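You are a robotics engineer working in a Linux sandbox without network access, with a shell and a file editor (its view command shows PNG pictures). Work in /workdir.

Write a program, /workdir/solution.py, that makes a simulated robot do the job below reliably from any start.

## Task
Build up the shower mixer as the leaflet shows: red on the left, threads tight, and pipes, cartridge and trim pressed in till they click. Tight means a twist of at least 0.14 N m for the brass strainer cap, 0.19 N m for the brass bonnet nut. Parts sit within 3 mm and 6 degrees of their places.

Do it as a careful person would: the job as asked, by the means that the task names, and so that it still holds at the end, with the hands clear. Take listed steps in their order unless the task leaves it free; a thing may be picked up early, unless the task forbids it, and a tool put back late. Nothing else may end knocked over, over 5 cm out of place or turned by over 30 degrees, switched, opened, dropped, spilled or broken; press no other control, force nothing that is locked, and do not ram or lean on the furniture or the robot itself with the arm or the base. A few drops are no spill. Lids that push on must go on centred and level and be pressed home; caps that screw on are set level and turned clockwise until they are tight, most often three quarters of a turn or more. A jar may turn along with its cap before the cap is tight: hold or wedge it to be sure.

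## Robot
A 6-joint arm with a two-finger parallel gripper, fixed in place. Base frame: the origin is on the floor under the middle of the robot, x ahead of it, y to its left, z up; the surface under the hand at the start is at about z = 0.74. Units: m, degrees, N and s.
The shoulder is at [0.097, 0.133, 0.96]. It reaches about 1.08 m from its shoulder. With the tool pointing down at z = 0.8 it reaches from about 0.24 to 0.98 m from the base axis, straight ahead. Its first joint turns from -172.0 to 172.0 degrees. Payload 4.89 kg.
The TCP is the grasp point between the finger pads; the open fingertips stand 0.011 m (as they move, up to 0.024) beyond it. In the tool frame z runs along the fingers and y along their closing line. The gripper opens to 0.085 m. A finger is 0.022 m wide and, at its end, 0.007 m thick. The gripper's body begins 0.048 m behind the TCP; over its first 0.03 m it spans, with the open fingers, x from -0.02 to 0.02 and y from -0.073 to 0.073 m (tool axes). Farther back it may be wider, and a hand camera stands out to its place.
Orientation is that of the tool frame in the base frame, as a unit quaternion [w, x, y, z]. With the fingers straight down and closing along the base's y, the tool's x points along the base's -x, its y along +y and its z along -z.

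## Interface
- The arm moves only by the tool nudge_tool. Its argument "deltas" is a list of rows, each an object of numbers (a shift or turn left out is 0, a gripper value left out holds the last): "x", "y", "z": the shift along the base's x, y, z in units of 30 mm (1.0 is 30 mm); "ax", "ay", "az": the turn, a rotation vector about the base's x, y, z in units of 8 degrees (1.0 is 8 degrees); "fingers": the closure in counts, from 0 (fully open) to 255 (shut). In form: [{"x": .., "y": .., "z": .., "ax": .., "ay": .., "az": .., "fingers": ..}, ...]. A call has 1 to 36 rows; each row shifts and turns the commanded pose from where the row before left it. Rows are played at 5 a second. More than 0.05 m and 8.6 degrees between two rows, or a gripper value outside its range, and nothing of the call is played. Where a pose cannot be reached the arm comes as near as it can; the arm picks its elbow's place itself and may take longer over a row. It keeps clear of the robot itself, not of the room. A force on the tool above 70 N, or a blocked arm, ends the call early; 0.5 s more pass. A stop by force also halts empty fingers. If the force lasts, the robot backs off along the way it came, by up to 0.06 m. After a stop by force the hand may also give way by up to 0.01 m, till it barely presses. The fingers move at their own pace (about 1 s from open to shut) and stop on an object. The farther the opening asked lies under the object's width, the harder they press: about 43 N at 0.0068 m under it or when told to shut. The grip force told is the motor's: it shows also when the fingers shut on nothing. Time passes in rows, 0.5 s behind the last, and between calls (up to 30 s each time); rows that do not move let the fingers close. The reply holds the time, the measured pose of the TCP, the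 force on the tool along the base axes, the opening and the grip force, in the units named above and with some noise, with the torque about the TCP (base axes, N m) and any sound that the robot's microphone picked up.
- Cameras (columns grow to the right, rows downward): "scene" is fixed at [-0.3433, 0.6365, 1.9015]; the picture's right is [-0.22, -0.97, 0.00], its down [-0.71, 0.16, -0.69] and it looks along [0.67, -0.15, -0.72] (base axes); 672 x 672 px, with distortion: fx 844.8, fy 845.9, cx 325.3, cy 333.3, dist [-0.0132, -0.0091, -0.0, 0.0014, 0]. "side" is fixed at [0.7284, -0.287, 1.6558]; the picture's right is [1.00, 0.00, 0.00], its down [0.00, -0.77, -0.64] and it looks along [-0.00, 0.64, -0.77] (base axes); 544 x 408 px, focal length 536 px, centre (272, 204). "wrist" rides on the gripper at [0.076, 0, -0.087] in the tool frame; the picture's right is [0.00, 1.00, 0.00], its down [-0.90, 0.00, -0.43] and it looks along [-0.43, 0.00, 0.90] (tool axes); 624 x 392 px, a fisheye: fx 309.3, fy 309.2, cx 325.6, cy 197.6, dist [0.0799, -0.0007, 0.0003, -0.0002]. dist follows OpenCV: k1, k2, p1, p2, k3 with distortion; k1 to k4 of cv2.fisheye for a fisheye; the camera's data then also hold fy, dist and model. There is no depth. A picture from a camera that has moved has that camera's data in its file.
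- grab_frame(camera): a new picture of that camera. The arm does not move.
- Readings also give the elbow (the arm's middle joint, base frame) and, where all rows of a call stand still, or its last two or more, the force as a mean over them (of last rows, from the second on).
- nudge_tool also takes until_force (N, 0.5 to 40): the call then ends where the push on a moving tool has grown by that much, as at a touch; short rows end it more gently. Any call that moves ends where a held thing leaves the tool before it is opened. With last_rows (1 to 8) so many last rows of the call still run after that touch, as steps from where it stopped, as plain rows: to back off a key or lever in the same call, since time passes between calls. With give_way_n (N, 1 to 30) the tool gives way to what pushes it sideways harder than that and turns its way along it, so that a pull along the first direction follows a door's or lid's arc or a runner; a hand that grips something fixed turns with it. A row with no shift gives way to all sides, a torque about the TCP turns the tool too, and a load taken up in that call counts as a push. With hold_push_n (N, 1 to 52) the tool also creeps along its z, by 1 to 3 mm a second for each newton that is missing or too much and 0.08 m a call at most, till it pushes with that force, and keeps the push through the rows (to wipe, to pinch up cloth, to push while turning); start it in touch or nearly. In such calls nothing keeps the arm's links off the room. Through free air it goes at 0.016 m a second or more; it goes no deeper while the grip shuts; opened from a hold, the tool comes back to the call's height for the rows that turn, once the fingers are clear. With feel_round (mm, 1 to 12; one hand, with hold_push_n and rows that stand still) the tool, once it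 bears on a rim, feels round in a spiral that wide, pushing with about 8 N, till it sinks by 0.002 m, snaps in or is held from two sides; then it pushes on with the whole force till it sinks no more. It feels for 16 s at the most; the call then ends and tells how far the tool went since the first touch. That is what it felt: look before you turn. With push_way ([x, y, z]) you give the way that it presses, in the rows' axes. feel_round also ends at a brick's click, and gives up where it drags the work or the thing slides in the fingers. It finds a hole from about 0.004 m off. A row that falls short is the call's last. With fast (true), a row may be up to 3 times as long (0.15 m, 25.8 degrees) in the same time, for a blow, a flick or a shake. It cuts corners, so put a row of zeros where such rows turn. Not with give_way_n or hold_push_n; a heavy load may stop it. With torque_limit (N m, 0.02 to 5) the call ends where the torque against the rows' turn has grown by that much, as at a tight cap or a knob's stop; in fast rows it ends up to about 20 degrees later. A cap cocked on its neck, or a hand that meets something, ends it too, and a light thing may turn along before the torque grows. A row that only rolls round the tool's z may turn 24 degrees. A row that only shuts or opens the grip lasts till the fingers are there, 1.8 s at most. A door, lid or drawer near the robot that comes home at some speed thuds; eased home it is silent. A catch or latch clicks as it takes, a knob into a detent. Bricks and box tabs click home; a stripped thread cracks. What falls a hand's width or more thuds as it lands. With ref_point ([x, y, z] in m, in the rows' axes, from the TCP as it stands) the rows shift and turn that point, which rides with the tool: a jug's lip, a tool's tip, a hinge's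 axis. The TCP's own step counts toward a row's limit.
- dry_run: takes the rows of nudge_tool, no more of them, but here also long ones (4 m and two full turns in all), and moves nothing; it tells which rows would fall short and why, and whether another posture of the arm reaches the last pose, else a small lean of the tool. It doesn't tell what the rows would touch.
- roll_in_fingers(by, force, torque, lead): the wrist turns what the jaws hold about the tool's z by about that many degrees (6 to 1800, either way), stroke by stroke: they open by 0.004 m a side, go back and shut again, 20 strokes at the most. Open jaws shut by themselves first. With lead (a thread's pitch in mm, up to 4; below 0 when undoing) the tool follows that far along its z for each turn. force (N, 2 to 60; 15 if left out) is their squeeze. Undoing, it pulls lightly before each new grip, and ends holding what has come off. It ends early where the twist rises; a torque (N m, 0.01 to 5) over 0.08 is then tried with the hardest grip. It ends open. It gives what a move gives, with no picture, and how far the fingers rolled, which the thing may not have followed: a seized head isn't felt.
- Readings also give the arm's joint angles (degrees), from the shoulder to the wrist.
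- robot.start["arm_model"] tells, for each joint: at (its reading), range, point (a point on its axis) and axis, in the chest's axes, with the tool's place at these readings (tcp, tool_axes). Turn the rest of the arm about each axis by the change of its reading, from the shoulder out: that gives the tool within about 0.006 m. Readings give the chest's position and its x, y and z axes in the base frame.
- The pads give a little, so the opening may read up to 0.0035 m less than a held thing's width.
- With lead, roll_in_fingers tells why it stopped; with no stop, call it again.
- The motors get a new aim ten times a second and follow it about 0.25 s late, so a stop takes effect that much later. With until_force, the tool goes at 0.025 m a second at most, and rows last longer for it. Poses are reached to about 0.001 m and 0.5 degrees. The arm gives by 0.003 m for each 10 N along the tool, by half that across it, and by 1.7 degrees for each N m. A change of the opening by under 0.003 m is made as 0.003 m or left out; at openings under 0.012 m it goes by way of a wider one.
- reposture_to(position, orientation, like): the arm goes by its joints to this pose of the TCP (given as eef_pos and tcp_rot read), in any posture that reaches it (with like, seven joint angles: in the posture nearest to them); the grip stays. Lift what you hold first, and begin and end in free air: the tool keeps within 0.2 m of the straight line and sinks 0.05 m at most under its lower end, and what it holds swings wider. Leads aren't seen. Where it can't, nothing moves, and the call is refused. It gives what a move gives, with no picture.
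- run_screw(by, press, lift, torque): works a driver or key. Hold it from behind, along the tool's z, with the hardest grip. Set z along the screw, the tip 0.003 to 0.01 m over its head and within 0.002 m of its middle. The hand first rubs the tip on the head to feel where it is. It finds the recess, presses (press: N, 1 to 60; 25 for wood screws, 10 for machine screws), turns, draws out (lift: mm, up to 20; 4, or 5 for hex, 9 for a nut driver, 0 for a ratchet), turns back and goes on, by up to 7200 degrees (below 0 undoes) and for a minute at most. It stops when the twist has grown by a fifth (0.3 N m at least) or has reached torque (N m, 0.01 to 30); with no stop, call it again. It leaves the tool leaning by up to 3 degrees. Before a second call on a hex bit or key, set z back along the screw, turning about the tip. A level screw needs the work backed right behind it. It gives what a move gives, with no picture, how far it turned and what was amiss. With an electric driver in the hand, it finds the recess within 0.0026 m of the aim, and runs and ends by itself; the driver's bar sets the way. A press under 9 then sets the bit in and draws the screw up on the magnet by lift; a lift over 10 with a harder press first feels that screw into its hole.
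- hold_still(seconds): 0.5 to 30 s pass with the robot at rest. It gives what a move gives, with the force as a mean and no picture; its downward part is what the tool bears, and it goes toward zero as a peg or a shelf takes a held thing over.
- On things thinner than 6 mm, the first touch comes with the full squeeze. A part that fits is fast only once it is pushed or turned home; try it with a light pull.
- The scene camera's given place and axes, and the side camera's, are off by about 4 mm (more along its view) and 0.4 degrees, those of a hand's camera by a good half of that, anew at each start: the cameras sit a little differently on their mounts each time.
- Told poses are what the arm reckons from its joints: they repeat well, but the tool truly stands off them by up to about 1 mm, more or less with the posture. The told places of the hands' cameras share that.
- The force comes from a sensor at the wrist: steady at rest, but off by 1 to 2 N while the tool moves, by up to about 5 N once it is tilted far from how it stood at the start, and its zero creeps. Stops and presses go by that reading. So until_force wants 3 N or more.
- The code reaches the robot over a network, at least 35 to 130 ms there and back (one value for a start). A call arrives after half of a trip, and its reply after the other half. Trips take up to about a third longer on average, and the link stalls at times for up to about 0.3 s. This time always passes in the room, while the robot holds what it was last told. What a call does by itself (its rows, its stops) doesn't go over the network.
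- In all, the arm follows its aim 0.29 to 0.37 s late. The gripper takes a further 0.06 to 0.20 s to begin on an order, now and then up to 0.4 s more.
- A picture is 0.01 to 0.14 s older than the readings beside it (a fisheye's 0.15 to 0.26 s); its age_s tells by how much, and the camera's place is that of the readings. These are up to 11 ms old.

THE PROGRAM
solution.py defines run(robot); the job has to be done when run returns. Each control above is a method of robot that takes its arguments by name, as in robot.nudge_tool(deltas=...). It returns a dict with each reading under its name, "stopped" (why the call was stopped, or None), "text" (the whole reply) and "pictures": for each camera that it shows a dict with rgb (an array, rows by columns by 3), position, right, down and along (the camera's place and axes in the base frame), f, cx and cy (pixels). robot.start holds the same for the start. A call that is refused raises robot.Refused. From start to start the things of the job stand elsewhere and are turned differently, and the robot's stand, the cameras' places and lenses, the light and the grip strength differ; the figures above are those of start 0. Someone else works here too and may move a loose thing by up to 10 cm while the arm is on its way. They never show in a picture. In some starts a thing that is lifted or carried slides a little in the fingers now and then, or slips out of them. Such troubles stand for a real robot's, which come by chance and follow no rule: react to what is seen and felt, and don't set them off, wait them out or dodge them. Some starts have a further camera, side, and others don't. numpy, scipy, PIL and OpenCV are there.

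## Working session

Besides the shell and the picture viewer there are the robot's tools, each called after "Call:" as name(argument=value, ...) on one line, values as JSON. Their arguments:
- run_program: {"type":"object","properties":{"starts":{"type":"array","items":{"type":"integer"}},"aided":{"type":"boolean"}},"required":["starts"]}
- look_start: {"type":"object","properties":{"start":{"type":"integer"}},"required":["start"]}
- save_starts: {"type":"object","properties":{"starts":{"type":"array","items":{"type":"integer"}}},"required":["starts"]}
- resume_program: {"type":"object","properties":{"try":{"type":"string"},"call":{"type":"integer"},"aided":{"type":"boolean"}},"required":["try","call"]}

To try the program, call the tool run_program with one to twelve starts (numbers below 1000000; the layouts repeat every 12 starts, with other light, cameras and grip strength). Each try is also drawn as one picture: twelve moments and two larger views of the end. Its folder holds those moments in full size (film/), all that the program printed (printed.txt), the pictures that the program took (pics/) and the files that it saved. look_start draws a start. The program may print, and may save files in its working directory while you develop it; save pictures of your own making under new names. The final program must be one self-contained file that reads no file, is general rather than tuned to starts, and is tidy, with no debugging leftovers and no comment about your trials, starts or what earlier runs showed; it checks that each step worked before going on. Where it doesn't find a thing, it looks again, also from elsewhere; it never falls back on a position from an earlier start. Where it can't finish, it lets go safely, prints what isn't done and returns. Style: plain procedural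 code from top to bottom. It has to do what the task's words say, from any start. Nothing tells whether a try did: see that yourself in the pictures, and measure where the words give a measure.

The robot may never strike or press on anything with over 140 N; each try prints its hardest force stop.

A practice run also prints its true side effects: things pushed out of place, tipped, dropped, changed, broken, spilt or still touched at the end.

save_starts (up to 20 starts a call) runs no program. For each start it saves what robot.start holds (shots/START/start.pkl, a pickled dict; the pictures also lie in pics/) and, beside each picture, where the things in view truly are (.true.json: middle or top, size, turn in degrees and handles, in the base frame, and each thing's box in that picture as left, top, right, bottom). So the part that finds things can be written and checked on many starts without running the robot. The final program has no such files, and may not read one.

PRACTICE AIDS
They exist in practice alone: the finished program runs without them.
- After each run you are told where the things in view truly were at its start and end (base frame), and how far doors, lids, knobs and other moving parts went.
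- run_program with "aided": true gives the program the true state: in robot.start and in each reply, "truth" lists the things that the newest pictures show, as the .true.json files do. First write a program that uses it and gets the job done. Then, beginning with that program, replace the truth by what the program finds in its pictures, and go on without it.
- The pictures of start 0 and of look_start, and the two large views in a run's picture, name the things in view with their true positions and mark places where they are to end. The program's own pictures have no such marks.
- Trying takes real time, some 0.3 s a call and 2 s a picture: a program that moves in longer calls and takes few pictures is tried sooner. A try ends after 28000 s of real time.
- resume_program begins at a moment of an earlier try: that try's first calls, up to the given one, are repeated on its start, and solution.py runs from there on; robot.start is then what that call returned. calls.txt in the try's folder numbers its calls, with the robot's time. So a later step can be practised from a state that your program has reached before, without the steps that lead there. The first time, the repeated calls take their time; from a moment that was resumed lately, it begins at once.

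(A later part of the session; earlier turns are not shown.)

```bash
cd /workdir/dev; cat g_fit.py
```

```text
# The assembly, in the leaflet's order. Lengths in millimetres: x and z of the part's foot at its place; how far
# short of its place it is brought, and where it stops sliding freely; the opening and the height at which the
# fingertips feel it afterwards.

ORDER = [
    # name        x      z    yaw   start  free  opening  top   finish
    ("strainer",  -66,   52,  None,  40,    0,    0,      40,   "rest"),
    ("strainer",  66,    52,  None,  40,    0,    0,      40,   "rest"),
    ("cap",       -66,   72,  None,  30,    5,    0,      26,   "screw"),
    ("cap",       66,    72,  None,  30,    5,    0,      26,   "screw"),
    ("red pipe",  -194,  0,   0,     32,    1.5,  0,      0,    "click"),
    ("blue pipe", 194,   0,   180,   32,    1.5,  0,      0,    "click"),
    ("cartridge", 0,     52,  90,    62,    26,   0,      106,  "click"),
    ("nut",       0,     92,  None,  75,    6.5,  24,     18,   "screw"),
    ("ring",      0,     110, None,  57,    0,    21,     12,   "press"),
    ("sleeve",    0,     75,  None,  92,    0,    43,     60,   "press"),
    ("plate",     0,     108, 0,     60,    1.5,  66,     7,    "click"),
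    ("lever",     0,     138, -90,   30,    2,    19,     30,   "click"),
    ("button",    0,     162, None,  16,    1.5,  0,      16,   "click"),
]


def list_steps(body):
    steps = []
    for name, x, z, yaw, start, free, opening, top, finish in ORDER:
        if "pipe" in name:
            seat = body @ upright((x * MM, 0, INLET_HEIGHT), yaw) @ pose(axes=turn(ACROSS, 90))
            way = seat[:3, 2]
            touch = pose(seat[:3, 3] - 0.011 * way + 0.012 * UP, frame(way, -UP))
        else:
            seat, way = body @ upright((x * MM, 0, z * MM), yaw or 0), -UP
            touch = pose(seat[:3, 3] + (top * MM + tip(opening * MM)) * UP, frame(-body[:3, 1], -UP))
        steps.append({"name": name, "pose": seat, "way": way, "keyed": yaw is not None, "start": start * MM,
                      "free": free * MM, "touch": touch, "opening": opening * MM, "finish": finish,
                      "entered": False, "tight": False, "clicks before": 0, "retries": 0})
    return steps


def seat_for(step, grip):
    """The tool's pose with the part at its place. A round part may be turned any way."""
    tool = step["pose"] @ np.linalg.inv(grip)
    if step["keyed"]:
        return tool
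    roll = -150 if step["finish"] == "screw" else np.clip(roll_of(ARM["aim"]), -90, 90)
    return step["pose"] @ upright((0, 0, 0), roll_of(tool) - roll) @ np.linalg.inv(grip)


def is_fast(step):
    """Whether the part has been turned tight, or has clicked since it was set on."""
    return step["tight"] or (step["finish"] == "click" and ARM["clicks"] > step["clicks before"])


def enter(step):
    """Notes that from now on the part may be on the mixer."""
    step.update({"entered": True, "tight": False, "clicks before": ARM["clicks"], "retries": 0})


def short_of(step, goal):
    return (goal[:3, 3] - ARM["tool"][:3, 3]) @ step["way"]


def make_room(step):
    """Moves a loose part that would be in the hand's way, or hard to get at once this step is done."""
    hand = np.vstack([apply(shifted(step["touch"], -back * step["way"]), hand_points(0.026))
                      for back in np.arange(-0.04 * ("pipe" in step["name"]), step["start"] + 0.02, 0.01)])
    for part in WORLD["loose"]:
        if part["name"] != step["name"] and np.linalg.norm((middle_of(part) - step["pose"][:3, 3])[:2]) < 0.2:
            now, then = (min([cost for cost, _, _ in open_holds(part, obstacles(part) + solids_of(more))] + [99])
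                         for more in ([], [step]))
            if then > now + 3 or sunk(hand, relief(solids_of([part]), 0.006)) > 0:
                put_aside(part)
                return True
    return False


def fetch(step):
    """Ends with the step's part in the hand, held so that it can be fitted. Tells whether the part was found."""
    for _ in range(10):
        if WORLD["in doubt"] or not any(part["name"] == step["name"] for part in WORLD["loose"]):
            survey()
        for part in [part for part in WORLD["loose"] if not part["sure"]]:
            examine(part)
        parts = [part for part in WORLD["loose"] if part["name"] == step["name"]]
        if WORLD["in doubt"] or (parts and make_room(step)):
            continue
        if not parts:
            return False
        parts.sort(key=lambda part: np.linalg.norm(middle_of(part) - step["pose"][:3, 3]))
        for part in parts:
            for _, hold, ready in open_holds(part):
                if ready and (not step["keyed"] or abs(roll_of(step["pose"] @ hold)) < ROLL_LIMIT - 15):
                    pick_up(part, hold)
                    return True
        put_aside(parts[0])
    raise Setback(f"no good hold of the {step['name']} was found")


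def check_grip():
    """Looks at the part in the fingers, and takes account of it where it has slid or turned."""
    part, pic = ARM["held"], take_picture()
    name, expected = part["name"], pic["tool"] @ part["grip"]
    keyed = name in ("cartridge", "plate", "lever")
    found = fit_outline([pic], marks_of(part), expected, (3, 3, 3, 4, 4, 6 * keyed), (10, 6, 4, 3, 2, 1.5))
    seen, quality = found["pose"], found["quality"]
    lead, yaw = (0, 0, 0.09 * ("pipe" in name)), bearing((np.linalg.inv(expected) @ seen)[:3, 0])
    slid = np.linalg.norm(apply(seen, lead) - apply(expected, lead))
    if quality > 0.4 and slid > (0.011 if "pipe" in name else 0.005):
        expected = seen
    elif quality > 0.3 and abs(yaw) > {"plate": 1, "lever": 3, "cartridge": 10}.get(name, 180):
        expected = expected @ upright((0, 0, 0), yaw)
    part["grip"] = np.linalg.inv(pic["tool"]) @ expected


def bring(step):
    """Carries the part to just short of its place. Tells the tool's pose with the part in its place."""
    back = -step["way"] * step["start"]
    travel(shifted(seat_for(step, ARM["held"]["grip"]), back))
    check_grip()
    goal = seat_for(step, ARM["held"]["grip"])
    settle(shifted(goal, back), way=step["way"])
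    enter(step)
    WORLD["in doubt"] = False
    return goal


def slide_in(step, goal, tare):
    """Moves the part in as far as it goes freely, and feels for the hole where it lands on a rim."""
    way = step["way"]
    for _ in range(4):
        advance(way * max(short_of(step, goal) - step["free"] + 0.001, 0), 0.002, until_force=7)
        if short_of(step, goal) < step["free"] + 0.0025:
            return
        ease(way, tare)
        follow([ARM["aim"]] * 3, hold_push_n=10, feel_round=4, push_way=way.tolist())
        ease(way, tare)
    raise Setback(f"the {step['name']} does not go in")


def press(step, goal, tare, limit):
    """Pushes in small steps till it clicks. A level push bends the wrist, which each step makes up for."""
    way = step["way"]
    stride = np.r_[0.0018 * way - 0.00012 * (1 + way[2]) * UP, 0.17 * np.cross(-UP, way)]
    for _ in range(45):
        if is_fast(step) or (tare - ARM["reply"]["ft_force"]) @ way > limit or short_of(step, goal) < -0.003:
            break
        if not follow([changed(ARM["aim"], stride)]):
            break


def find_notch(step, goal, tare):
    """Where the cartridge's lug stands on the rim, twists it a little either way until it goes into the notch."""
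    angle = 0
    for target in (*range(2, 11, 2), *range(-2, -15, -2), *range(12, 19, 2), 0):
        if is_fast(step) or not 0.0025 < short_of(step, goal) < 0.009:
            return
        spin(target - angle, 2, torque_limit=0.6)
        press(step, goal, tare, 22)
        angle = target


def take_hold(step, short, roll):
    """Takes a part that is already on the mixer, this far short of its place. Tells the tool's pose at that place."""
    name, back = step["name"], -step["way"] * short
    part = {"name": name, "pose": shifted(step["pose"], back)}
    ready = [hold for _, hold, ready in holds(part) if ready]
    tool = min((part["pose"] @ hold for hold in ready), key=lambda m: abs(roll_of(m) - roll))
    travel(tool @ STAND_OFF, WIDTHS[name] * MM + PLAY)
    if not move(tool, 0.005, until_force=7):
        raise Setback(f"the fingers met something beside the {name}")
    settle(tool, 0.0006, 3)
    close_on(part)
    return shifted(tool, -back)


def screw(step, rest):
    """Turns the part clockwise, stroke by stroke, until it is tight."""
    name = step["name"]
    place = pinch(name, step["pose"][:3, 3], step["pose"][2, 3] + (FINGERTIPS[name] + 3) * MM, 0)[:3, 3]
    for _ in range(9):
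        if not spin(min(120 - roll_of(ARM["aim"]), 284), 8, hold_push_n=5, torque_limit=0.12):
            while ARM["reply"]["moment"][2] - rest < TORQUES[name] and roll_of(ARM["aim"]) < ROLL_LIMIT:
                spin(2)
            step["tight"] = ARM["reply"]["moment"][2] - rest >= TORQUES[name]
        release()
        if step["tight"]:
            return
        spin(-ROLL_LIMIT - roll_of(ARM["aim"]))
        settle(rolled(place, -UP, -ROLL_LIMIT), 0.0007, 2)
        close_on(step)
    release()


def insert(step, goal):
    tare, rest = force(), ARM["reply"]["moment"][2]
    slide_in(step, goal, tare)
    if step["finish"] == "screw":
        screw(step, rest)
    else:
        if step["finish"] == "click":
            press(step, goal, tare, 44 if "pipe" in step["name"] else 24)
        if step["name"] == "cartridge":
            find_notch(step, goal, tare)
        ease(step["way"], tare)
        release()
    step["clear by"] = 0.012
    draw_back(0.07 if step["name"] in ("cartridge", "nut") else 0.05)


def feel_for(step):
    """Touches the part with the fingertips and presses it home. Tells how far it is short of its place, or None."""
    way, touch, start = step["way"], step["touch"], step.pop("clear by", step["start"] + 0.01)
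    travel(shifted(touch, -way * start), step["opening"])
    settle(shifted(touch, -way * start), 0.0007, 3, way)
    tare, short = force(), None
    if not advance(way * (start + 0.005), 0.002, until_force=5) and short_of(step, touch) > -0.0035:
        if step["finish"] in ("click", "press") and not is_fast(step) and short_of(step, touch) < step["free"] + 0.003:
            press(step, touch, tare, 56 if step["finish"] == "click" else 40)
            ease(way, tare)
        short = short_of(step, touch)
    move(shifted(touch, -way * (start + 0.01)), 0.01)
    return short


def try_again(step, short):
    """Takes hold of a part that is not home and works it in once more, or takes it out where that is of no use."""
    name, cocked = step["name"], step["tight"]
    step["retries"] += 1
    goal = take_hold(step, short, 150 if cocked else -150 if step["finish"] == "screw" else 0)
    if cocked:
        spin(-150 - roll_of(ARM["aim"]), 8)
        step["tight"] = False
    elif "pipe" in name and short < 0.004:
        ARM["held"]["reversed"] = True
        raise Setback(f"the {name} does not click this way round")
    elif step["retries"] > 2 and step["finish"] != "screw":
        raise Setback(f"the {name} does not go home")
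    insert(step, goal)


def free_hand(step):
    """Backs out of wherever a setback has left the hand, and puts down what it still holds."""
    ARM["aim"], part = ARM["tool"], ARM["held"]
    if not part:
        if ARM.pop("slipped", False) and not step["entered"] and gap(ARM["tool"][:3, 3], step["pose"][:3, 3]) < 0.06:
            enter(step)
            WORLD["in doubt"] = True
        set_fingers(min(ARM["reply"]["opening"] + 0.006, FULL_OPEN))
        return draw_back(0.07)
    if step["entered"]:
        out = step["start"] - short_of(step, step["pose"] @ np.linalg.inv(part["grip"]))
        if not advance(-step["way"] * out, 0.004, until_force=40):
            release()
            return draw_back(0.07)
        step["entered"] = False
    if part.pop("reversed", False):
        part["grip"] = part["grip"] @ END_FOR_END
    part["pose"] = ARM["tool"] @ part["grip"]
    put_down(plan_landing(part, [np.linalg.inv(part["grip"])])[1], False)


def fit(step):
    """Does one step of the leaflet. Tells whether the part is at its place and fast."""
    upset = False
    for _ in range(16):
        try:
            if upset:
                free_hand(step)
            upset = False
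            short = feel_for(step) if step["entered"] else None
            if short is None:
                WORLD["in doubt"] |= step["entered"]
                step["entered"] = False
                if not fetch(step):
                    print(f"The {step['name']} is nowhere to be seen.")
                    return False
                insert(step, bring(step))
            elif short < 0.0025 and (is_fast(step) or step["finish"] in ("rest", "press")):
                return True
            else:
                try_again(step, short)
        except (Setback, ARM["robot"].Refused) as setback:
            print(f"Fitting the {step['name']}: {setback}.")
            upset = True
    return False


def stand_clear():
    """Lowers whatever is still in the hand till it touches, lets go, and takes the hand away."""
    ARM["aim"] = ARM["tool"]
    if ARM["held"]:
        ARM["held"] = None
        advance((TABLE - ARM["tool"][2, 3]) * UP, 0.003, until_force=5)
        set_fingers(min(ARM["reply"]["opening"] + PLAY, FULL_OPEN))
    draw_back(0.08)


def run(robot):
    connect(robot)
    if find_body():
        WORLD["steps"] = list_steps(WORLD["body"])
        for step in WORLD["steps"]:
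            if not fit(step):
                break
            WORLD["fitted"].append(step)
    else:
        print("The mixer's body is nowhere to be seen.")
    stand_clear()
    if len(WORLD["fitted"]) < len(ORDER):
        print("Not fitted:", ", ".join(name for name, *_ in ORDER[len(WORLD["fitted"]):]))
```

```bash
cd /workdir/dev; cat c_vis.py; cat devtail.py xdrop.py xrake.py; cat lr.sh lp.sh lg.sh
```

```text
LENS_AXES = frame(np.array([0.0, 1.0, 0.0]), [-0.4305, 0, 0.9026])
NOMINAL_MOUNT = pose([0.076, 0, -0.087], LENS_AXES)


EDGE = 0.035


def ramp(v, zero, one):
    return np.clip((v - zero) / (one - zero), 0, 1)


def prepared(pic):
    """Rates each pixel's colour against that of the table's wood, which takes out the light and the colour cast."""
    pic = dict(pic, clear=np.pad(np.ones(np.subtract(pic["rgb"].shape[:2], 6), np.float32), 3))
    pic["smooth"] = cv2.GaussianBlur(pic["rgb"].astype(np.float32), (0, 0), 0.6)
    logs = np.log(pic["smooth"] + 10)
    a, b, light = logs[..., 0] - logs[..., 1], logs[..., 2] - logs[..., 1], logs.mean(-1)
    wood = (a > 0.1) & (a < 0.5) & (b < -0.2) & (b > -0.6) & (light > 4.2)
    a, b, light = (v - np.median(v[wood]) for v in (a, b, light))
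    blue = ramp(b, 0.55, 0.8)
    grey = ramp(b, 0.1, 0.22) * ramp(a, 0.03, -0.06) * (1 - blue)
    brass, dark = ramp(b, -0.2, -0.4), ramp(light, -0.5, -1.3)
    pic["tints"] = {
        "brass": brass,
        "red": ramp(a, 0.25, 0.5) * ramp(b, -0.15, 0.05),
        "blue": blue,
        "grey": grey,
        "white": grey * ramp(light, -0.15, 0.1),
        "dark": dark,
        "chrome": np.maximum(grey, ramp(light, -0.7, -1.1) * (1 - brass) * (1 - blue)),
    }
    return pic


def mounted(pic, mount):
    """The picture with its camera placed by the tool's pose and the camera's mount."""
    m = pic["tool"] @ mount
    return dict(pic, position=m[:3, 3], right=m[:3, 0], down=m[:3, 1], along=m[:3, 2])


def sample(image, pixels):
    px = np.asarray(pixels, np.float32)
    return cv2.remap(image, px[..., 0], px[..., 1], cv2.INTER_LINEAR)


def outline(pic, solid):
    """Points along the outline of a convex solid as the camera sees it, with their outward normals in the picture."""
    sight = solid - pic["position"]
    local = sight @ frame(pic["right"], sight.mean(0))
    corners = solid[cv2.convexHull((local[:, :2] / local[:, 2:]).astype(np.float32), returnPoints=False)[:, 0]]
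    corners = np.vstack([corners, corners[:1]])
    way = np.r_[0, np.cumsum(np.linalg.norm(np.diff(project(pic, corners), axis=0), axis=1))]
    at = np.linspace(0, way[-1], int(np.clip(way[-1] / 3, 8, 200)) + 1)[:-1] + 0.7
    points, ahead = (np.column_stack([np.interp(s, way, c, period=way[-1]) for c in corners.T]) for s in (at, at + 0.3))
    px = project(pic, points)
    normals = unit(project(pic, ahead) - px + 1e-9)[:, ::-1] * (1, -1)
    return points, normals * np.sign(np.sum(normals * (px - px.mean(0))))


def find_edges(pic, px, normals, tint, reach):
    """Seeks along each normal for the sharpest edge that has the tint on its inner side, or for any clear edge."""
    steps = np.arange(-reach - 2.5, reach + 2.6, 0.5)
    line = px[:, None] + normals[:, None] * steps[:, None]
    sideways = normals[:, None, ::-1] * (1, -1)
    colour = sum(sample(pic["smooth"], line + k * sideways) for k in (-1, 0, 1)) / 3
    slope = np.linalg.norm(colour[:, 2:] - colour[:, :-2], axis=-1)[:, 3:-3]
    before, here, after = slope[:, :-2], slope[:, 1:-1], slope[:, 2:]
    if tint:
        inside = sample(pic["tints"][tint], line)
        fall = (inside[:, :-8] - inside[:, 8:])[:, 1:-1]
    else:
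        fall = 1.0 * (here > EDGE * (np.linalg.norm(colour, axis=-1)[:, 5:-5] + 40))
    merit = np.sqrt(here) * fall * ((here >= before) & (here >= after) & (here > 3) & (fall > 0.15))
    pick = np.arange(len(px)), merit.argmax(1)
    bend = np.minimum(before[pick] - 2 * here[pick] + after[pick], -1e-6)
    offset = steps[5:-5][pick[1]] + 0.25 * (before[pick] - after[pick]) / bend
    return px + normals * offset[:, None], merit[pick] > 0


def hidden(points, eye, hulls):
    """Which of the points lie behind one of the hulls, as seen from the eye."""
    between = points[:, None] + unit(eye - points)[:, None] * np.array([[2], [4], [7], [11], [17], [26]]) * MM
    return sum((np.max(between @ faces[:, :3].T + faces[:, 3], -1) < -0.0004).sum(1) for faces in hulls) > 0


def fit_outline(pics, looks, guess, slack, reaches=(5, 3, 2, 1.5), bulk=(), mount=None):
    """Shifts and turns a pose, within the slack (mm, degrees), until the outlines lie on edges in the pictures.

    Tells the pose, the share of the outline's points that lie on edges, and their number. Given the camera's mount,
    it corrects that too.
    """
    slack = np.r_[np.multiply(slack[:3], MM), slack[3:], [0] * 6 if mount is None else [0.003] * 3 + [0.5] * 3]
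    free, hulls = slack > 0, [ConvexHull(solid).equations for solid in bulk]

    def unpack(x):
        change = np.zeros(12)
        change[free] = x * slack[free]
        if mount is None:
            return changed(guess, change[:6]), None, pics
        new_mount = changed(mount, change[6:])
        return changed(guess, change[:6]), new_mount, [mounted(pic, new_mount) for pic in pics]

    def misses(x):
        where, _, views = unpack(x)
        return np.concatenate([np.sum((project(view, apply(where, points)) - edges) * normals, 1)
                               for view, (points, edges, normals) in zip(views, matches)])

    x = np.zeros(free.sum())
    for reach in reaches:
        where, _, views = unpack(x)
        matches, in_sight, back = [], 0, np.linalg.inv(where)
        for view in views:
            found = []
            for tint, solid in looks:
                points, normals = outline(view, apply(where, solid))
                px, points = project(view, points), apply(back, points)
                edges, ok = find_edges(view, px, normals, tint, reach)
                seen = (sample(view["clear"], px[None])[0] > 0.99) > hidden(points, apply(back, view["position"]), hulls)
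                in_sight += seen.sum()
                found.append((points[ok & seen], edges[ok & seen], normals[ok & seen]))
            matches.append([np.vstack(column) for column in zip(*found)])
        for _ in range(4):
            miss = misses(x)
            slopes = np.column_stack([(misses(x + 0.001 * e) - miss) / 0.001 for e in np.eye(len(x))])
            weight = 1 / (1 + (3 * miss / reach) ** 2)
            x = x - np.linalg.solve(slopes.T * weight @ slopes + np.eye(len(x)), slopes.T * weight @ miss + x)
    (where, new_mount, _), hits = unpack(x), np.sum(abs(misses(x)) < 0.8)
    return {"pose": where, "quality": hits / max(in_sight, 30), "hits": hits, "points": in_sight, "mount": new_mount}


def without(pic, solids):
    """The picture with the pixels that these solids cover left out."""
    clear = pic["clear"].copy()
    for solid in solids:
        if np.all(unit(solid - pic["position"]) @ pic["along"] > 0.1):
            cv2.fillPoly(clear, [project(pic, outline(pic, solid)[0]).round().astype(np.int32)], 0)
    return dict(pic, clear=cv2.erode(clear, np.ones((3, 3), np.uint8)))


def new_plan(pics, origin, half_x, half_y, cell=0.002):
    """A map of the surface round the origin, on which the pictures are laid level by level."""
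    xs, ys = (np.arange(-round(half / cell), round(half / cell) + 1) * cell for half in (half_x, half_y))
    places = apply(origin, np.dstack(np.meshgrid(xs, ys, [0.0], indexing="ij")))
    return {"pics": pics, "origin": origin, "cell": cell, "places": places, "levels": {}}


def plan_view(plan, tint, height):
    """A tint on a level, seen from above: the mean over the pictures. What lies on that level comes out sharp."""
    level = round(height / 0.004) * 0.004
    if level not in plan["levels"]:
        points, total, weights = plan["places"] + level * UP, 0, 1e-3
        for pic in plan["pics"]:
            px, sight = project(pic, points), points - pic["position"]
            weight = (sample(pic["clear"], px) * (sight[..., 2] ** 2 / np.sum(sight ** 2, -1)) ** 2).astype(np.float32)
            total, weights = total + weight * np.array([sample(t, px) for t in pic["tints"].values()]), weights + weight
        plan["levels"][level] = dict(zip(plan["pics"][0]["tints"], total / weights))
    return plan["levels"][level][tint]


def stencil(solid, hole, cell):
    """Weights that take the mean inside a solid's footprint, less the mean over a band round it."""
    fine, middle = cell / 3, int((abs(solid[:, :2]).max() + 0.008) / cell) * 3 + 4
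    inside = np.zeros((2 * middle + 1,) * 2, np.uint8)
    cv2.fillConvexPoly(inside, cv2.convexHull((solid[:, 1::-1] / fine + middle).round().astype(np.int32)), 1)
    if hole:
        cv2.circle(inside, (middle, middle), round(hole / fine), 0, -1)
    gap = cv2.distanceTransform(1 - inside, cv2.DIST_L2, 5) * fine
    band = (gap > 0.002) & (gap < 0.006)
    weights = (inside / inside.sum() - band / band.sum()).astype(np.float32)
    return 9 * cv2.resize(weights, None, fx=1 / 3, fy=1 / 3, interpolation=cv2.INTER_AREA)


def match(plan, name, options, count=1, within=math.inf):
    """The best places on the map for a thing in any of these stances, as pairs of a score (0 to 1) and a pose."""
    best, which = np.full(plan["places"].shape[:2], -1.0), 0
    for k, stance in enumerate(options):
        scores = []
        for tint, solid in looks_of(name, stance):
            solid = apply(stance, solid)
            flat_top = abs(stance[2, 2]) > 0.9 and np.ptp(solid[:, 2]) < 0.032
            view = plan_view(plan, tint, solid[:, 2].max() if flat_top else solid[:, 2].mean())
            hole = HOLES.get(name, 0) * MM * (stance[2, 2] > 0.9 and not scores)
            scores.append(cv2.filter2D(view, -1, stencil(solid, hole, plan["cell"])))
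        score = (np.mean(scores, 0) + np.min(scores, 0)) / 2
        best, which = np.maximum(best, score), np.where(score > best, k, which)
    found = []
    best[np.linalg.norm(plan["places"] - plan["origin"][:3, 3], axis=-1) > within] = -1
    for _ in range(count):
        at = np.unravel_index(best.argmax(), best.shape)
        found.append((best[at], pose(plan["places"][at], plan["origin"][:3, :3]) @ options[which[at]]))
        best[np.linalg.norm(plan["places"] - plan["places"][at], axis=-1) < 0.014] = -1
    return found


# ---------------------------------------------------------------- development only
import pickle as _pk, time as _tm, traceback as _tb, base64 as _b64
np.set_printoptions(precision=4, suppress=True, linewidth=220)
DEV = dict(n=0, truth=None, pics=0, t0=_tm.time())
_print = print
_logf = open("log.txt", "w")
_STD = ("time", "eef_pos", "tcp_rot", "ft_force", "moment", "opening", "grasp_force", "joint angles", "elbow", "chest position", "chest axes", "joints allow a turn about the tool's z of", "mean force")
def log(*a):
    _print(f"[{DEV['n']}]", *a, file=_logf, flush=True)
def mm(v): return np.round(1000 * np.asarray(v, float), 1).tolist()
class _Proxy:
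    def __init__(self, robot):
        self._r = robot; self.Refused = robot.Refused; self.start = robot.start; DEV["truth"] = robot.start.get("truth")
    def __getattr__(self, name):
        f = getattr(self._r, name)
        def call(**kw):
            if name == "nudge_tool" and DEV.get("tamper"): kw = DEV["tamper"](kw)
            r = f(**kw); DEV["n"] += 1
            if r.get("truth"):
                DEV["truth"] = r["truth"]
                if name == "grab_frame":
                    for o in r["truth"]: DEV.setdefault("all", {})[(o["name"], tuple(np.round(o["centre"], 2)))] = dict(o, n=DEV["n"])
            if "eef_pos" in r:
                o = {k: (len(v) if k == "deltas" else v) for k, v in kw.items()}
                ex = [l for l in r["text"].split("\n") if l.split(":")[0] not in _STD + ("stops so far",)]
                p = np.array(r["eef_pos"]); B = DEV.get("body")
                if B is not None: p = apply(np.linalg.inv(B), p)
                F = np.array(r.get("mean force", r["ft_force"]))
                if B is not None: F = B[:3, :3].T @ F
                DEV["peak"] = max(DEV.get("peak", 0), round(float(np.linalg.norm(F)))); DEV["twist"] = max(DEV.get("twist", 0), r["moment"][2])
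                log("   .", name[:6], " ".join(f"{k}={v}" for k, v in o.items()).replace("deltas=", "n"), "t", r["time"], mm(p), "F", F.round(1).tolist(), "Mz", r["moment"][2], "op", mm(r["opening"]), r["grasp_force"], "q7", r["joint angles"][6], *ex)
            return r
        return call
_take_picture = take_picture
def take_picture():
    pic = _take_picture()
    keep = {k: v for k, v in pic.items() if k not in ("tints", "smooth", "clear", "rgb")}
    keep.update(truth=DEV["truth"], mount=ARM["mount"], opening=ARM["reply"]["opening"], held=ARM["held"], body=WORLD["body"], png=cv2.imencode(".png", pic["rgb"])[1].tobytes())
    _pk.dump(keep, open(f"w{DEV['n']:04d}.pkl", "wb")); log("   pic", DEV["n"])
    return pic
_H = {"strainer": 40, "cap": 26, "nut": 18, "ring": 12, "sleeve": 60, "plate": 20, "lever": 30, "button": 16, "red pipe": 90, "blue pipe": 90, "cartridge": 106}
def _mid(name, T): return apply(T, np.array([{"lever": 32, "cartridge": 2 * (T[2, 2] > .9)}.get(name, 0), 0, _H[name] / 2]) * MM)
def _true(name, T):
    c = _mid(name, T)
    os_ = [o for o in DEV["truth"] or [] if o["name"].endswith(name.split()[-1]) and (" " not in name or o["name"].startswith(name.split()[0]))]
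    if not os_: return "-"
    o = min(os_, key=lambda o: np.linalg.norm(o["centre"] - c))
    yaw = f" dyaw {wrap(o['yaw'] + {'lever': -90, 'cartridge': 90}.get(name, 0) - bearing(T[:3, 0])):.1f}" if name in ("lever", "cartridge", "plate") and T[2, 2] > .9 else ""
    return f"true-own {mm((o['centre'] - c) @ ARM['tool'][:3, :3])} tilt {o['tilt']}{yaw}"
def _b(p): return np.round(mm(apply(np.linalg.inv(WORLD["body"]), p))).astype(int).tolist()
def _lost(names): return [(o["name"], _b(np.array(o["centre"])), o["tilt"]) for (nm, _), o in DEV.get("all", {}).items() if any(nm.endswith(n.split()[-1]) for n in names) and DEV["n"] - o["n"] < 26]
def _wrap(fname, before=None, after=None):
    f = globals()[fname]
    def g(*a, **k):
        pre = before(*a, **k) if before else None
        r = f(*a, **k)
        if after: after(pre, r, *a, **k)
        return r
    globals()[fname] = g
_fo = fit_outline
def fit_outline(*a, **k):
    r = _fo(*a, **k); DEV["fit"] = r; return r
def _tilt(m): return round(math.degrees(math.acos(min(1, abs(m[2, 2])))))
def _measured(pre, r, guess):
    DEV["body"] = WORLD["body"]; log("body", WORLD["body"][:3, 3], bearing(WORLD["body"][:3, 0]), round(DEV["fit"]["quality"], 2), mm((ARM["mount"] - NOMINAL_MOUNT)[:3, 3]))
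_wrap("measure_body", None, _measured)
_wrap("identify", None, lambda pre, r, *a: log("SURVEY missing", r, "found", [(p["name"], _b(middle_of(p)), round(tilt_of(p["pose"]))) for p in WORLD["loose"] if not p["sure"]], _lost(r)))
_wrap("refine", lambda part, *a: part["pose"], lambda pre, q, part, pics, *a: (len(pics) == 1 or part.get('lug known')) and log("refine", part["name"], f"q {q:.2f} moved {apart(pre, part['pose'])[0] * 1000:.1f}mm {apart(pre, part['pose'])[1]:.1f}deg", _true(part["name"], part["pose"])))
_wrap("pick_up", lambda part, hold: log("PICK", part["name"], _b(middle_of(part)), "tilt", _tilt(part["pose"] @ hold), "roll", round(roll_of(part["pose"] @ hold))))
_wrap("put_down", lambda where, sure: log("PUT", _b(where[:3, 3]), "tilt", round(tilt_of(where))))
_wrap("best_rest", None, lambda pre, r, name, pics, spot: log("EXAM", name, _b(apply(r["pose"], centre_of(name))), f"tilt {tilt_of(r['pose']):.0f} q {r['quality']:.2f}", _true(name, r["pose"])))
def _checked(pre, r):
    p = ARM["held"]; seen = np.linalg.inv(ARM["tool"]) @ DEV["fit"]["pose"]
    log("grip", p["name"], f"q {DEV['fit']['quality']:.2f} seen", mm((seen - pre)[:3, 3]), rotvec(seen[:3, :3] @ pre[:3, :3].T).round(1).tolist(), "taken", mm((p["grip"] - pre)[:3, 3]), _true(p["name"], ARM["tool"] @ p["grip"]))
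_wrap("check_grip", lambda: ARM["held"]["grip"], _checked)
_wrap("slide_in", None, lambda pre, r, step, goal, tare: log("slid", mm(short_of(step, goal))))
_wrap("press", lambda *a: DEV["n"], lambda pre, r, step, goal, tare, limit: limit != 22 and log("pressed", step["name"], "fast", is_fast(step), "short", mm(short_of(step, goal)), "peak", DEV.pop("peak", 0)))
_wrap("find_notch", lambda *a: (DEV["n"], roll_of(ARM["tool"])), lambda pre, r, step, goal, tare: DEV["n"] > pre[0] and log("notch", DEV["n"] - pre[0], round(roll_of(ARM["tool"]) - pre[1], 1), mm(short_of(step, goal))))
_wrap("screw", None, lambda pre, r, step, rest: log("screwed", is_fast(step), "peak", DEV.pop("twist", 0)))
_wrap("feel_for", None, lambda pre, r, step: log("FELT", step["name"], r if r is None else mm(r), "fast", is_fast(step), "t", round(ARM["reply"]["time"])))
def print(*a): log("PRINT", *a)
_run = run
def run(robot):
    try: _run(_Proxy(robot))
    except Exception as e: log(_tb.format_exc()); _print("DEV CRASH", repr(e)[:150])
    log("done, real s", round(_tm.time() - DEV["t0"]), "sim", ARM["reply"]["time"])

# forced drops for practice: each part is let go once on its way to the mixer
_rng = np.random.default_rng()
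_dropped = {k for k in range(13) if _rng.random() > 0.55}
def _tamper(kw):
    part, rows = ARM["held"], kw["deltas"]
    if not (part and DEV.get("carrying")) or len(WORLD["fitted"]) in _dropped or len(rows) < 5 or part["name"] in SPARE: return kw
    p = ARM["tool"][:3, 3] + 0.03 * np.cumsum([[r["x"], r["y"], r["z"]] for r in rows], 0)
    q = apply(np.linalg.inv(WORLD["body"]), p)
    over = (abs(q[:, 0]) < 0.15) & (abs(q[:, 1]) < 0.11)
    ks = [k for k in range(1, len(rows) - 1) if over[min(k + 1, len(rows) - 1)] == OVER]
    if not ks: return kw
    k = int(_rng.choice(ks)); _dropped.add(len(WORLD["fitted"]))
    rows = [dict(r) for r in rows[:k + 3]]
    rows[k]["fingers"] = float(255 * (1 - (part["width"] + 0.008) / FULL_OPEN))
    rows = rows[:31] + [dict(x=0.0)] * 2 + [dict(fingers=255.0)] * 2
    log("FORCED DROP", part["name"], "at", np.round(q[k] * 1000).astype(int).tolist())
    return dict(kw, deltas=rows)
DEV["tamper"] = _tamper
_bring = bring
def bring(step):
    DEV["carrying"] = True
    try: return _bring(step)
    finally: DEV["carrying"] = False
OVER = False
SPARE = ()

# practice: rake some parts once, take one pipe the wrong way round, misjudge the lug
_dropped.clear(); _dropped.update(k for k in range(13) if k < 6 or _rng.random() > 0.5)
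_raked = set(n for n in BULK if n in ("plate", "sleeve", "lever", "strainer") or _rng.random() > 0.35)
_fetch = fetch
def fetch(step):
    if step["name"] not in _raked and not WORLD["in doubt"]:
        _raked.add(step["name"]); part = next(p for p in WORLD["loose"] if p["name"] == step["name"])
        try: rake(part)
        except Setback as e: log("PRINT", e)
    return _fetch(step)
_wrap("rake", lambda part: log("RAKE", part["name"], _b(middle_of(part)), round(tilt_of(part["pose"])), round(bearing(part["pose"][:3, 2]) - bearing(WORLD["body"][:3, 0]))))
_flip = [_rng.choice(["red pipe", "blue pipe", "none"])]
_pick_up = pick_up
def pick_up(part, hold):
    if part["name"] in _flip and is_from_above(part["pose"] @ hold) and not DEV.get("flipping"):
        _flip.clear(); log("FLIP", part["name"]); _pick_up(part, hold); ARM["held"]["reversed"] = True
        raise Setback("practice flip")
    return _pick_up(part, hold)
_find_lug = find_lug
def find_lug(part, pics):
    _find_lug(part, pics); DEV["lug off"] = float(_rng.choice([-11, -7, 7, 11]))
_check_grip = check_grip
def check_grip():
    _check_grip()
    if ARM["held"]["name"] == "cartridge" and DEV.get("lug off"):
        log("LUG OFF", DEV["lug off"]); ARM["held"]["grip"] = ARM["held"]["grip"] @ upright((0, 0, 0), DEV.pop("lug off"))
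#!/bin/bash
# lr.sh RUN_START from to [width]: all lines of a range of calls
awk -v a=$2 -v b=$3 '{n=substr($1,2)+0} n>=a && n<=b' /workdir/runs/$1/log.txt | sed -e 's/: the force on the tool changed by as much as was asked//; s/; the commanded pose now lies on the row.s line, as far along as the tool got//; s/   \. nudge_//; s/, /,/g' | cut -c1-${4:-260}
#!/bin/bash
# lp.sh RUN_START [width] : drops, setbacks and recovery only
grep -E "FORCED|RAKE|FLIP|LUG|notch|PRINT|SURVEY|EXAM|PUT|Trace|Error|File|done," /workdir/runs/$1/log.txt | cut -c1-${2:-170} | awk '{k=$0; sub(/^\[[0-9]+\] /,"",k); if (c[k]++<2) print}'
#!/bin/bash
# lg.sh RUN_START [width] : summary lines only
grep -v -E "^\[[0-9]+\]    " /workdir/runs/$1/log.txt | cut -c1-${2:-200}
```

```bash
cd /workdir/dev; ./lr.sh 023_start69 380 400 200; echo ...; ./lr.sh 023_start69 438 450 200
```

```text
[380]  n17 t 827.7 [-212.0,-65.3,96.7] F [-0.1,-0.3,0.4] Mz 0.0 op 84.8 0.0 q7 46.1
[381]    pic 381
[382]  n17 t 832.0 [-203.5,-35.5,100.6] F [-0.2,-0.7,0.3] Mz 0.02 op 84.8 0.2 q7 135.9
[383]    pic 383
[383] EXAM cartridge [-193,-55,13] tilt 90 q 0.72 true-own [-1.7,-0.1,0.4] tilt 90
[383] PICK cartridge [-193,-55,13] tilt 40 roll 62
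[384]  n15 t 838.9 [-127.5,-67.7,74.2] F [1.6,0.6,-3.5] Mz 0.08 op 27.9 0.2 q7 57.1
[385]    pic 385
[385] refine cartridge q 0.58 moved 0.9mm 0.3deg true-own [-1.6,-1.6,-1.1] tilt 90
[386]  n2 t 840.2 [-127.8,-67.0,74.0] F [1.3,0.1,-3.7] Mz 0.05 op 27.9 0.1 q7 56.7
[387]  n3 t 841.5 [-129.2,-67.4,73.5] F [1.2,0.5,-3.0] Mz 0.07 op 27.9 0.0 q7 57.4
[388]  n13 until_force=7 t 845.1 [-166.6,-60.1,28.8] F [1.1,0.3,-3.0] Mz 0.06 op 27.9 0.1 q7 62.0 stopped in row 13
[389]  n2 t 846.3 [-166.3,-60.7,28.9] F [1.3,-2.5,-0.2] Mz -0.11 op 27.9 0.1 q7 61.7
[390]  n3 t 847.6 [-166.4,-60.2,28.0] F [1.1,-5.9,3.2] Mz -0.28 op 27.9 0.1 q7 61.8
[391]  n3 t 849.0 [-166.5,-60.3,28.3] F [2.8,-10.5,5.2] Mz -0.61 op 27.9 0.1 q7 62.1
[392]  n3 t 850.3 [-166.5,-60.2,28.3] F [2.8,-15.6,7.3] Mz -0.93 op 27.9 0.1 q7 62.3
[393]  n2 t 851.3 [-166.0,-59.3,28.1] F [3.3,-13.4,8.8] Mz 0.01 op 16.4 53.9 q7 62.3 stopped in row 1: the force on the tool passed its limit at 70 N (the readings are from after the stop); the comman
[394]  n4 until_force=15 t 852.9 [-165.8,-58.8,36.1] F [0.9,0.8,-3.7] Mz 0.09 op 16.4 0.1 q7 62.5
[394] PUT [-300,-60,0] tilt 0
[395]  n20 t 857.7 [-308.6,-71.3,101.3] F [0.6,-3.6,1.3] Mz 0.31 op 16.4 0.0 q7 45.3
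[396]  n3 t 859.0 [-310.3,-70.7,101.9] F [0.0,-3.4,1.3] Mz 0.26 op 16.4 0.0 q7 46.2
[397]    . hold_s seconds=0.5 t 860.1 [-310.2,-70.6,102.0] F [0.1,-3.4,1.3] Mz 0.27 op 16.4 0.0 q7 46.2
[398]  n15 until_force=4 t 863.9 [-310.3,-70.9,75.4] F [-0.1,-3.1,1.3] Mz 0.24 op 16.4 0.1 q7 46.3
[399]    . hold_s seconds=0.5 t 864.9 [-310.3,-70.9,75.4] F [-0.1,-3.3,1.4] Mz 0.26 op 16.4 0.0 q7 46.3
[400]  n2 t 866.3 [-310.3,-70.9,75.4] F [-0.1,-3.3,1.4] Mz 0.26 op 28.3 0.0 q7 46.3
...
[438]  n17 t 949.6 [-211.5,-63.6,96.9] F [-0.2,-0.6,0.6] Mz 0.01 op 85.3 0.2 q7 46.7
[439]    pic 439
[440]  n17 t 953.8 [-203.1,-34.0,100.9] F [-0.1,-0.8,0.6] Mz 0.01 op 85.3 0.1 q7 136.7
[441]    pic 441
[441] EXAM cartridge [-193,-53,13] tilt 90 q 0.67 true-own [-1.7,-0.8,0.4] tilt 90
[441] PICK cartridge [-193,-53,13] tilt 40 roll 62
[442]  n15 t 960.9 [-127.4,-66.0,74.7] F [1.1,0.7,-3.6] Mz 0.06 op 27.5 0.2 q7 58.4
[443]    pic 443
[443] refine cartridge q 0.54 moved 1.0mm 0.5deg true-own [-1.3,-2.0,-0.8] tilt 90
[444]  n2 t 962.1 [-127.8,-64.9,74.5] F [1.1,0.4,-2.9] Mz 0.07 op 27.5 0.2 q7 57.9
[445]  n3 t 963.5 [-128.7,-66.3,74.0] F [1.2,-0.2,-3.0] Mz 0.0 op 27.5 0.1 q7 57.6
[446]  n13 until_force=7 t 966.8 [-164.4,-59.3,31.0] F [0.9,0.4,-3.3] Mz 0.06 op 27.5 0.2 q7 61.8 stopped in row 13
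[446] PRINT Fitting the cartridge: the fingers met something on their way to the cartridge.
[447]  n2 t 968.3 [-164.6,-60.1,31.1] F [0.1,-2.3,-3.4] Mz -0.07 op 33.6 0.1 q7 61.9
[448]  n6 t 970.3 [-119.1,-68.9,85.1] F [0.7,0.1,-3.9] Mz 0.03 op 34.0 0.1 q7 56.7
[449]  n21 t 975.3 [-416.5,-238.0,293.5] F [-0.4,-0.9,0.8] Mz 0.01 op 85.3 0.0 q7 0.4
[450]    pic 450
```

```bash
cd /workdir/dev; for s in 65 66 67 68 70; do grep -n "RAKE" /workdir/runs/023_start$s/log.txt | cut -c1-100; done; ./lr.sh 023_start68 79 90 170; echo; ./lr.sh 023_start66 742 752 170
```

```text
355:[307] RAKE blue pipe [245, 47, 8] 90 149
1038:[912] RAKE ring [140, -92, 6] 0 45
92:[79] RAKE cap [384, -190, 13] 0 45
414:[363] RAKE blue pipe [236, -1, 7] 90 187
684:[596] RAKE nut [236, -185, 9] 0 45
845:[742] RAKE ring [54, 159, 6] 0 45
510:[446] RAKE blue pipe [240, 40, 8] 90 175
879:[769] RAKE ring [-37, 162, 6] 0 0
92:[79] RAKE cap [-406, 58, 13] 0 45
258:[227] RAKE red pipe [-170, 31, 8] 90 5
368:[322] RAKE cartridge [-279, -154, 14] 90 -24
942:[825] RAKE button [231, -278, 8] 0 45
96:[83] RAKE cap [-388, 7, 13] 0 45
419:[368] RAKE blue pipe [186, 62, 7] 90 175
1031:[901] RAKE button [29, -100, 8] 0 45
1120:[982] RAKE button [26, -92, 11] 45 -50
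[79]  n4 t 161.0 [66.3,0.6,138.6] F [0.4,0.1,-0.7] Mz 0.0 op 0.0 39.3 q7 -13.4
[79] FELT strainer -0.1 fast False t 161
[79] RAKE cap [-406,58,13] 0 45
[80]  n17 t 167.7 [-408.9,55.4,109.8] F [0.3,-0.1,0.0] Mz 0.02 op 0.0 38.9 q7 52.7
[81]  n13 until_force=6 t 171.0 [-409.0,55.4,53.7] F [0.1,0.1,0.0] Mz 0.02 op 0.0 39.5 q7 52.7
[82]  n7 until_force=6 t 172.7 [-409.2,55.5,50.2] F [-0.0,0.1,1.0] Mz 0.02 op 0.0 38.9 q7 52.7 stopped in row 6
[83]  n18 until_force=20 t 177.0 [-374.8,90.3,50.3] F [-0.6,0.1,-0.3] Mz 0.02 op 0.0 40.0 q7 49.7
[84]  n6 t 179.0 [-374.6,89.8,110.2] F [-0.4,0.3,-0.2] Mz 0.0 op 0.0 39.1 q7 49.7
[85]  n14 t 182.5 [-409.3,-235.5,293.0] F [0.0,-0.0,-0.4] Mz 0.02 op 85.2 0.0 q7 0.2
[86]    pic 86
[87]  n12 t 185.8 [-138.5,-238.7,292.6] F [0.3,-0.1,-0.4] Mz 0.03 op 85.2 0.1 q7 0.0
[88]    pic 88
[89]  n12 t 189.0 [130.4,-236.9,293.3] F [0.1,0.1,-0.3] Mz 0.0 op 85.2 0.1 q7 0.2
[90]    pic 90

[742]  n4 t 1542.1 [0.2,-0.1,155.6] F [0.3,-0.4,0.2] Mz -0.03 op 24.5 0.1 q7 -15.4
[742] FELT nut 0.3 fast True t 1542
[742] RAKE ring [54,159,6] 0 45
[743]  n12 t 1546.5 [44.1,149.0,96.3] F [-0.5,-0.0,0.6] Mz -0.02 op 0.0 37.1 q7 30.1
[744]  n3 t 1547.8 [44.1,148.9,96.2] F [0.5,-0.2,1.6] Mz 0.0 op 0.0 36.8 q7 30.6
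[745]  n13 until_force=6 t 1551.1 [55.3,158.9,42.5] F [-0.1,-0.1,1.3] Mz 0.0 op 0.0 36.9 q7 30.0
[746]  n7 until_force=6 t 1553.2 [55.3,159.0,35.0] F [-0.3,-1.6,6.8] Mz -0.01 op 0.0 37.0 q7 30.1
[747]  n5 t 1554.9 [44.4,148.7,90.5] F [-0.2,-0.5,0.9] Mz -0.02 op 0.0 36.9 q7 30.6
[748]  n21 t 1559.8 [-413.0,-237.7,293.2] F [-0.5,-1.0,1.4] Mz -0.03 op 84.8 0.1 q7 0.2
[749]    pic 749
[750]  n12 t 1563.0 [-142.6,-239.2,293.0] F [-0.2,-1.0,0.8] Mz -0.02 op 84.8 0.1 q7 0.3
[751]    pic 751
[752]  n12 t 1566.3 [127.7,-235.6,292.9] F [0.0,-0.6,0.9] Mz -0.03 op 84.8 0.1 q7 0.1
```

```bash
cd /workdir/dev; ./lr.sh 023_start65 535 600 130
```

```text
[535]    pic 535
[535] grip cartridge q 0.47 seen [-2.8,0.2,-1.8] [-0.2,-2.9,0.1] taken [0.0,-0.0,0.0] true-own [-1.3,0.3,0.2] tilt 0 dyaw 2.2
[535] LUG OFF -7.0
[536]  n2 t 1176.5 [-0.5,-0.7,198.6] F [0.8,-0.4,-0.3] Mz -0.02 op 16.8 66.7 q7 134.9
[537]  n3 t 1177.9 [-0.5,-0.5,198.9] F [0.8,-0.5,-0.1] Mz -0.02 op 16.8 66.4 q7 135.1
[538]  n3 t 1179.3 [0.2,-0.2,199.2] F [0.5,-0.6,-0.3] Mz -0.01 op 16.8 66.9 q7 134.9
[539]  n3 t 1180.7 [0.4,-0.2,198.7] F [0.6,-0.4,-0.3] Mz -0.01 op 16.8 66.6 q7 134.9
[540]    . hold_s seconds=0.5 t 1181.8 [0.4,-0.2,198.7] F [0.6,-0.4,-0.3] Mz -0.01 op 16.8 66.6 q7 134.9
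[541]  n20 until_force=7 t 1186.6 [0.2,-0.1,161.6] F [0.3,0.8,2.9] Mz 0.0 op 16.8 66.2 q7 134.8
[541] slid 25.0
[542]  n1 t 1187.6 [0.2,0.1,161.1] F [0.6,-0.5,5.2] Mz 0.01 op 16.8 66.4 q7 134.9
[543]  n1 t 1188.7 [0.3,-0.0,160.4] F [0.6,-0.7,8.1] Mz -0.01 op 16.8 66.8 q7 134.9
[544]  n1 t 1189.7 [0.2,0.2,159.5] F [0.5,-0.9,10.7] Mz 0.0 op 16.8 66.9 q7 134.9
[545]  n1 t 1190.7 [0.0,0.1,158.5] F [0.6,-1.1,11.7] Mz -0.01 op 16.8 66.9 q7 134.9
[546]  n1 t 1191.7 [0.4,0.4,156.7] F [0.6,-1.1,11.5] Mz -0.01 op 16.8 67.4 q7 134.9
[547]  n1 t 1192.7 [0.4,0.2,154.0] F [-0.4,0.3,9.6] Mz 0.0 op 16.8 66.3 q7 134.8
[548]  n1 t 1193.7 [0.3,0.4,153.1] F [0.1,-1.2,12.4] Mz 0.01 op 16.8 66.8 q7 134.8
[549]  n1 t 1194.7 [0.4,-0.1,151.4] F [-0.0,-1.1,12.5] Mz -0.01 op 16.8 66.4 q7 134.8
[550]  n1 t 1195.7 [0.3,0.1,151.1] F [0.4,-2.2,16.4] Mz -0.02 op 16.8 67.3 q7 134.9
[551]  n1 t 1196.7 [0.3,0.3,149.4] F [0.4,-2.2,15.2] Mz 0.0 op 16.8 66.8 q7 134.9
[552]  n1 t 1197.7 [0.4,0.0,146.6] F [-0.4,-0.4,12.7] Mz 0.01 op 16.8 66.4 q7 134.8
[553]  n1 t 1198.7 [0.2,0.2,144.7] F [0.3,-2.0,14.0] Mz 0.0 op 16.8 66.3 q7 134.9
[554]  n1 t 1199.7 [0.4,0.0,144.6] F [-0.4,-0.8,16.3] Mz 0.0 op 16.8 66.8 q7 134.8
[555]  n1 t 1200.7 [0.2,0.2,144.4] F [0.3,-3.0,20.3] Mz 0.0 op 16.8 66.9 q7 134.9
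[556]  n1 t 1201.7 [0.5,0.0,142.9] F [-0.4,-2.3,20.3] Mz 0.01 op 16.8 66.3 q7 134.8
[557]  n1 t 1202.8 [0.5,0.0,142.7] F [0.3,-5.8,25.4] Mz -0.03 op 16.8 66.7 q7 134.8
[557] pressed cartridge fast False short 6.1 peak 34
[558]  n1 torque_limit=0.6 t 1203.8 [0.4,-0.0,142.6] F [0.3,-5.7,24.7] Mz 0.24 op 16.8 66.6 q7 136.2
[559]  n1 torque_limit=0.6 t 1204.8 [0.4,0.0,142.4] F [0.2,-5.7,24.5] Mz 0.21 op 16.8 66.6 q7 138.4
[560]  n1 torque_limit=0.6 t 1205.8 [0.2,0.0,142.3] F [0.4,-4.9,22.6] Mz 0.17 op 16.8 66.5 q7 140.5
[561]  n1 torque_limit=0.6 t 1206.8 [0.3,-0.0,142.1] F [-0.7,-2.5,22.1] Mz 0.14 op 16.8 66.6 q7 142.2
[562]  n1 torque_limit=0.6 t 1207.8 [0.3,-0.0,142.0] F [-0.5,-2.5,22.2] Mz 0.16 op 16.3 66.8 q7 144.1
[563]  n6 torque_limit=0.6 t 1210.6 [0.1,0.3,141.5] F [-1.8,-2.7,22.0] Mz -0.51 op 16.8 67.2 q7 133.8
[564]  n1 torque_limit=0.6 t 1211.7 [0.0,0.4,141.3] F [-1.3,-2.3,22.6] Mz -0.41 op 16.8 67.0 q7 131.5
[565]  n1 torque_limit=0.6 t 1212.8 [0.0,0.3,141.2] F [-0.8,-2.6,20.1] Mz -0.4 op 16.8 66.5 q7 129.4
[566]  n1 t 1213.8 [0.0,0.3,141.2] F [-1.2,-3.3,24.5] Mz -0.34 op 16.8 67.0 q7 129.3
[567]  n1 torque_limit=0.6 t 1214.8 [-0.1,0.3,141.1] F [-1.4,-2.7,24.0] Mz -0.39 op 16.8 67.1 q7 127.5
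[568]  n1 torque_limit=0.6 t 1215.8 [0.0,0.4,140.9] F [-1.4,-3.3,23.6] Mz -0.35 op 16.8 66.7 q7 125.5
[569]  n1 torque_limit=0.6 t 1216.9 [0.0,0.3,140.7] F [-0.8,-3.0,23.9] Mz -0.29 op 16.8 66.7 q7 123.3
[570]  n1 torque_limit=0.6 t 1217.9 [0.0,0.3,140.6] F [-1.3,-2.9,23.6] Mz -0.26 op 16.8 66.4 q7 121.3
[571]  n13 torque_limit=0.6 t 1222.5 [-0.1,-0.1,139.2] F [-0.9,-1.6,20.1] Mz 0.46 op 16.3 67.4 q7 145.9
[572]  n1 t 1223.5 [-0.1,-0.1,139.2] F [-0.8,-2.1,24.2] Mz 0.4 op 16.3 66.5 q7 146.0
[573]  n1 torque_limit=0.6 t 1224.5 [-0.1,-0.1,139.1] F [-0.6,-3.3,23.5] Mz 0.47 op 16.3 66.8 q7 147.6
[574]  n1 torque_limit=0.6 t 1225.5 [-0.1,-0.1,139.1] F [-0.8,-3.4,23.8] Mz 0.51 op 16.8 66.7 q7 149.8
[575]  n1 torque_limit=0.6 t 1226.5 [0.1,-0.1,139.0] F [-0.4,-2.3,24.3] Mz 0.53 op 16.8 66.8 q7 151.8
[575] notch 18 16.9 2.4
[576]    . hold_s seconds=0.5 t 1227.6 [0.1,-0.1,139.0] F [-0.5,-2.4,24.1] Mz 0.48 op 16.8 66.8 q7 152.0
[577]  n2 t 1228.8 [0.1,-0.1,139.0] F [-0.1,3.0,4.2] Mz 0.34 op 16.8 67.1 q7 152.2
[578]    . hold_s seconds=0.5 t 1229.9 [0.1,-0.1,139.0] F [-0.2,2.7,3.3] Mz 0.27 op 16.8 66.3 q7 152.3
[579]  n2 t 1231.2 [0.2,-0.0,139.0] F [-0.2,3.3,1.9] Mz 0.23 op 16.8 66.8 q7 152.4
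[580]    . hold_s seconds=0.5 t 1232.2 [0.2,-0.0,139.0] F [-0.1,3.1,1.2] Mz 0.17 op 16.8 66.7 q7 152.4
[581]  n2 t 1233.7 [0.4,-0.3,139.3] F [1.1,0.3,0.4] Mz 0.0 op 28.0 0.2 q7 152.7
[582]  n6 t 1235.7 [0.4,-0.9,209.2] F [1.5,-0.2,-0.6] Mz -0.01 op 28.0 0.1 q7 152.7
[583]  n27 t 1242.5 [0.2,-0.7,193.6] F [1.0,-0.2,0.6] Mz -0.01 op 0.0 50.5 q7 -7.7
[584]  n3 t 1244.0 [0.2,-0.7,193.8] F [1.0,-0.1,0.4] Mz -0.03 op 0.0 49.9 q7 -8.1
[585]  n3 t 1245.4 [0.2,-0.0,194.1] F [0.8,-0.2,0.1] Mz -0.01 op 0.0 50.3 q7 -8.0
[586]    . hold_s seconds=0.5 t 1246.5 [0.2,-0.0,194.0] F [1.0,-0.3,0.2] Mz -0.02 op 0.0 50.7 q7 -8.0
[587]  n10 until_force=5 t 1248.3 [0.0,-0.0,188.3] F [1.2,0.1,1.1] Mz 0.0 op 0.0 51.2 q7 -8.0 stopped in row 6
[588]  n1 t 1249.3 [0.0,-0.0,188.2] F [1.1,-0.6,4.6] Mz 0.0 op 0.0 57.1 q7 -8.0
[589]  n1 t 1250.3 [0.0,-0.0,188.2] F [0.8,-1.7,8.6] Mz -0.03 op 0.0 56.7 q7 -8.0
[590]  n1 t 1251.3 [0.0,-0.0,188.2] F [1.1,-2.3,11.1] Mz -0.03 op 0.0 56.8 q7 -8.0
[591]  n1 t 1252.3 [0.0,-0.0,188.2] F [0.9,-3.3,15.3] Mz 0.01 op 0.0 56.3 q7 -8.0
[592]  n1 t 1253.3 [0.1,-0.1,188.2] F [0.7,-4.0,19.2] Mz 0.01 op 0.0 57.1 q7 -8.0
[593]  n1 t 1254.4 [0.2,-0.0,188.2] F [0.8,-4.9,23.5] Mz -0.01 op 0.0 57.6 q7 -8.0
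[594]  n1 t 1255.4 [0.2,-0.0,188.2] F [0.7,-5.4,25.5] Mz 0.0 op 0.0 57.0 q7 -8.0
[595]  n1 t 1256.4 [0.2,-0.0,188.2] F [0.4,-6.5,29.4] Mz 0.0 op 0.0 57.0 q7 -8.1
[596]  n1 t 1257.4 [0.2,-0.0,188.1] F [0.5,-7.3,33.7] Mz 0.03 op 0.0 56.6 q7 -8.1
[597]  n1 t 1258.4 [0.2,-0.0,188.1] F [0.5,-7.8,37.9] Mz 0.03 op 0.0 56.6 q7 -8.1
[598]  n1 t 1259.4 [0.2,-0.0,188.1] F [2.2,-7.8,41.3] Mz 0.02 op 0.0 56.5 q7 -8.0
[599]  n1 t 1260.4 [0.3,-0.0,188.1] F [0.5,-9.5,44.0] Mz 0.03 op 0.0 57.2 q7 -8.1
[600]  n1 t 1261.4 [0.2,-0.1,188.1] F [2.2,-9.1,47.8] Mz 0.01 op 0.0 57.2 q7 -8.0
```

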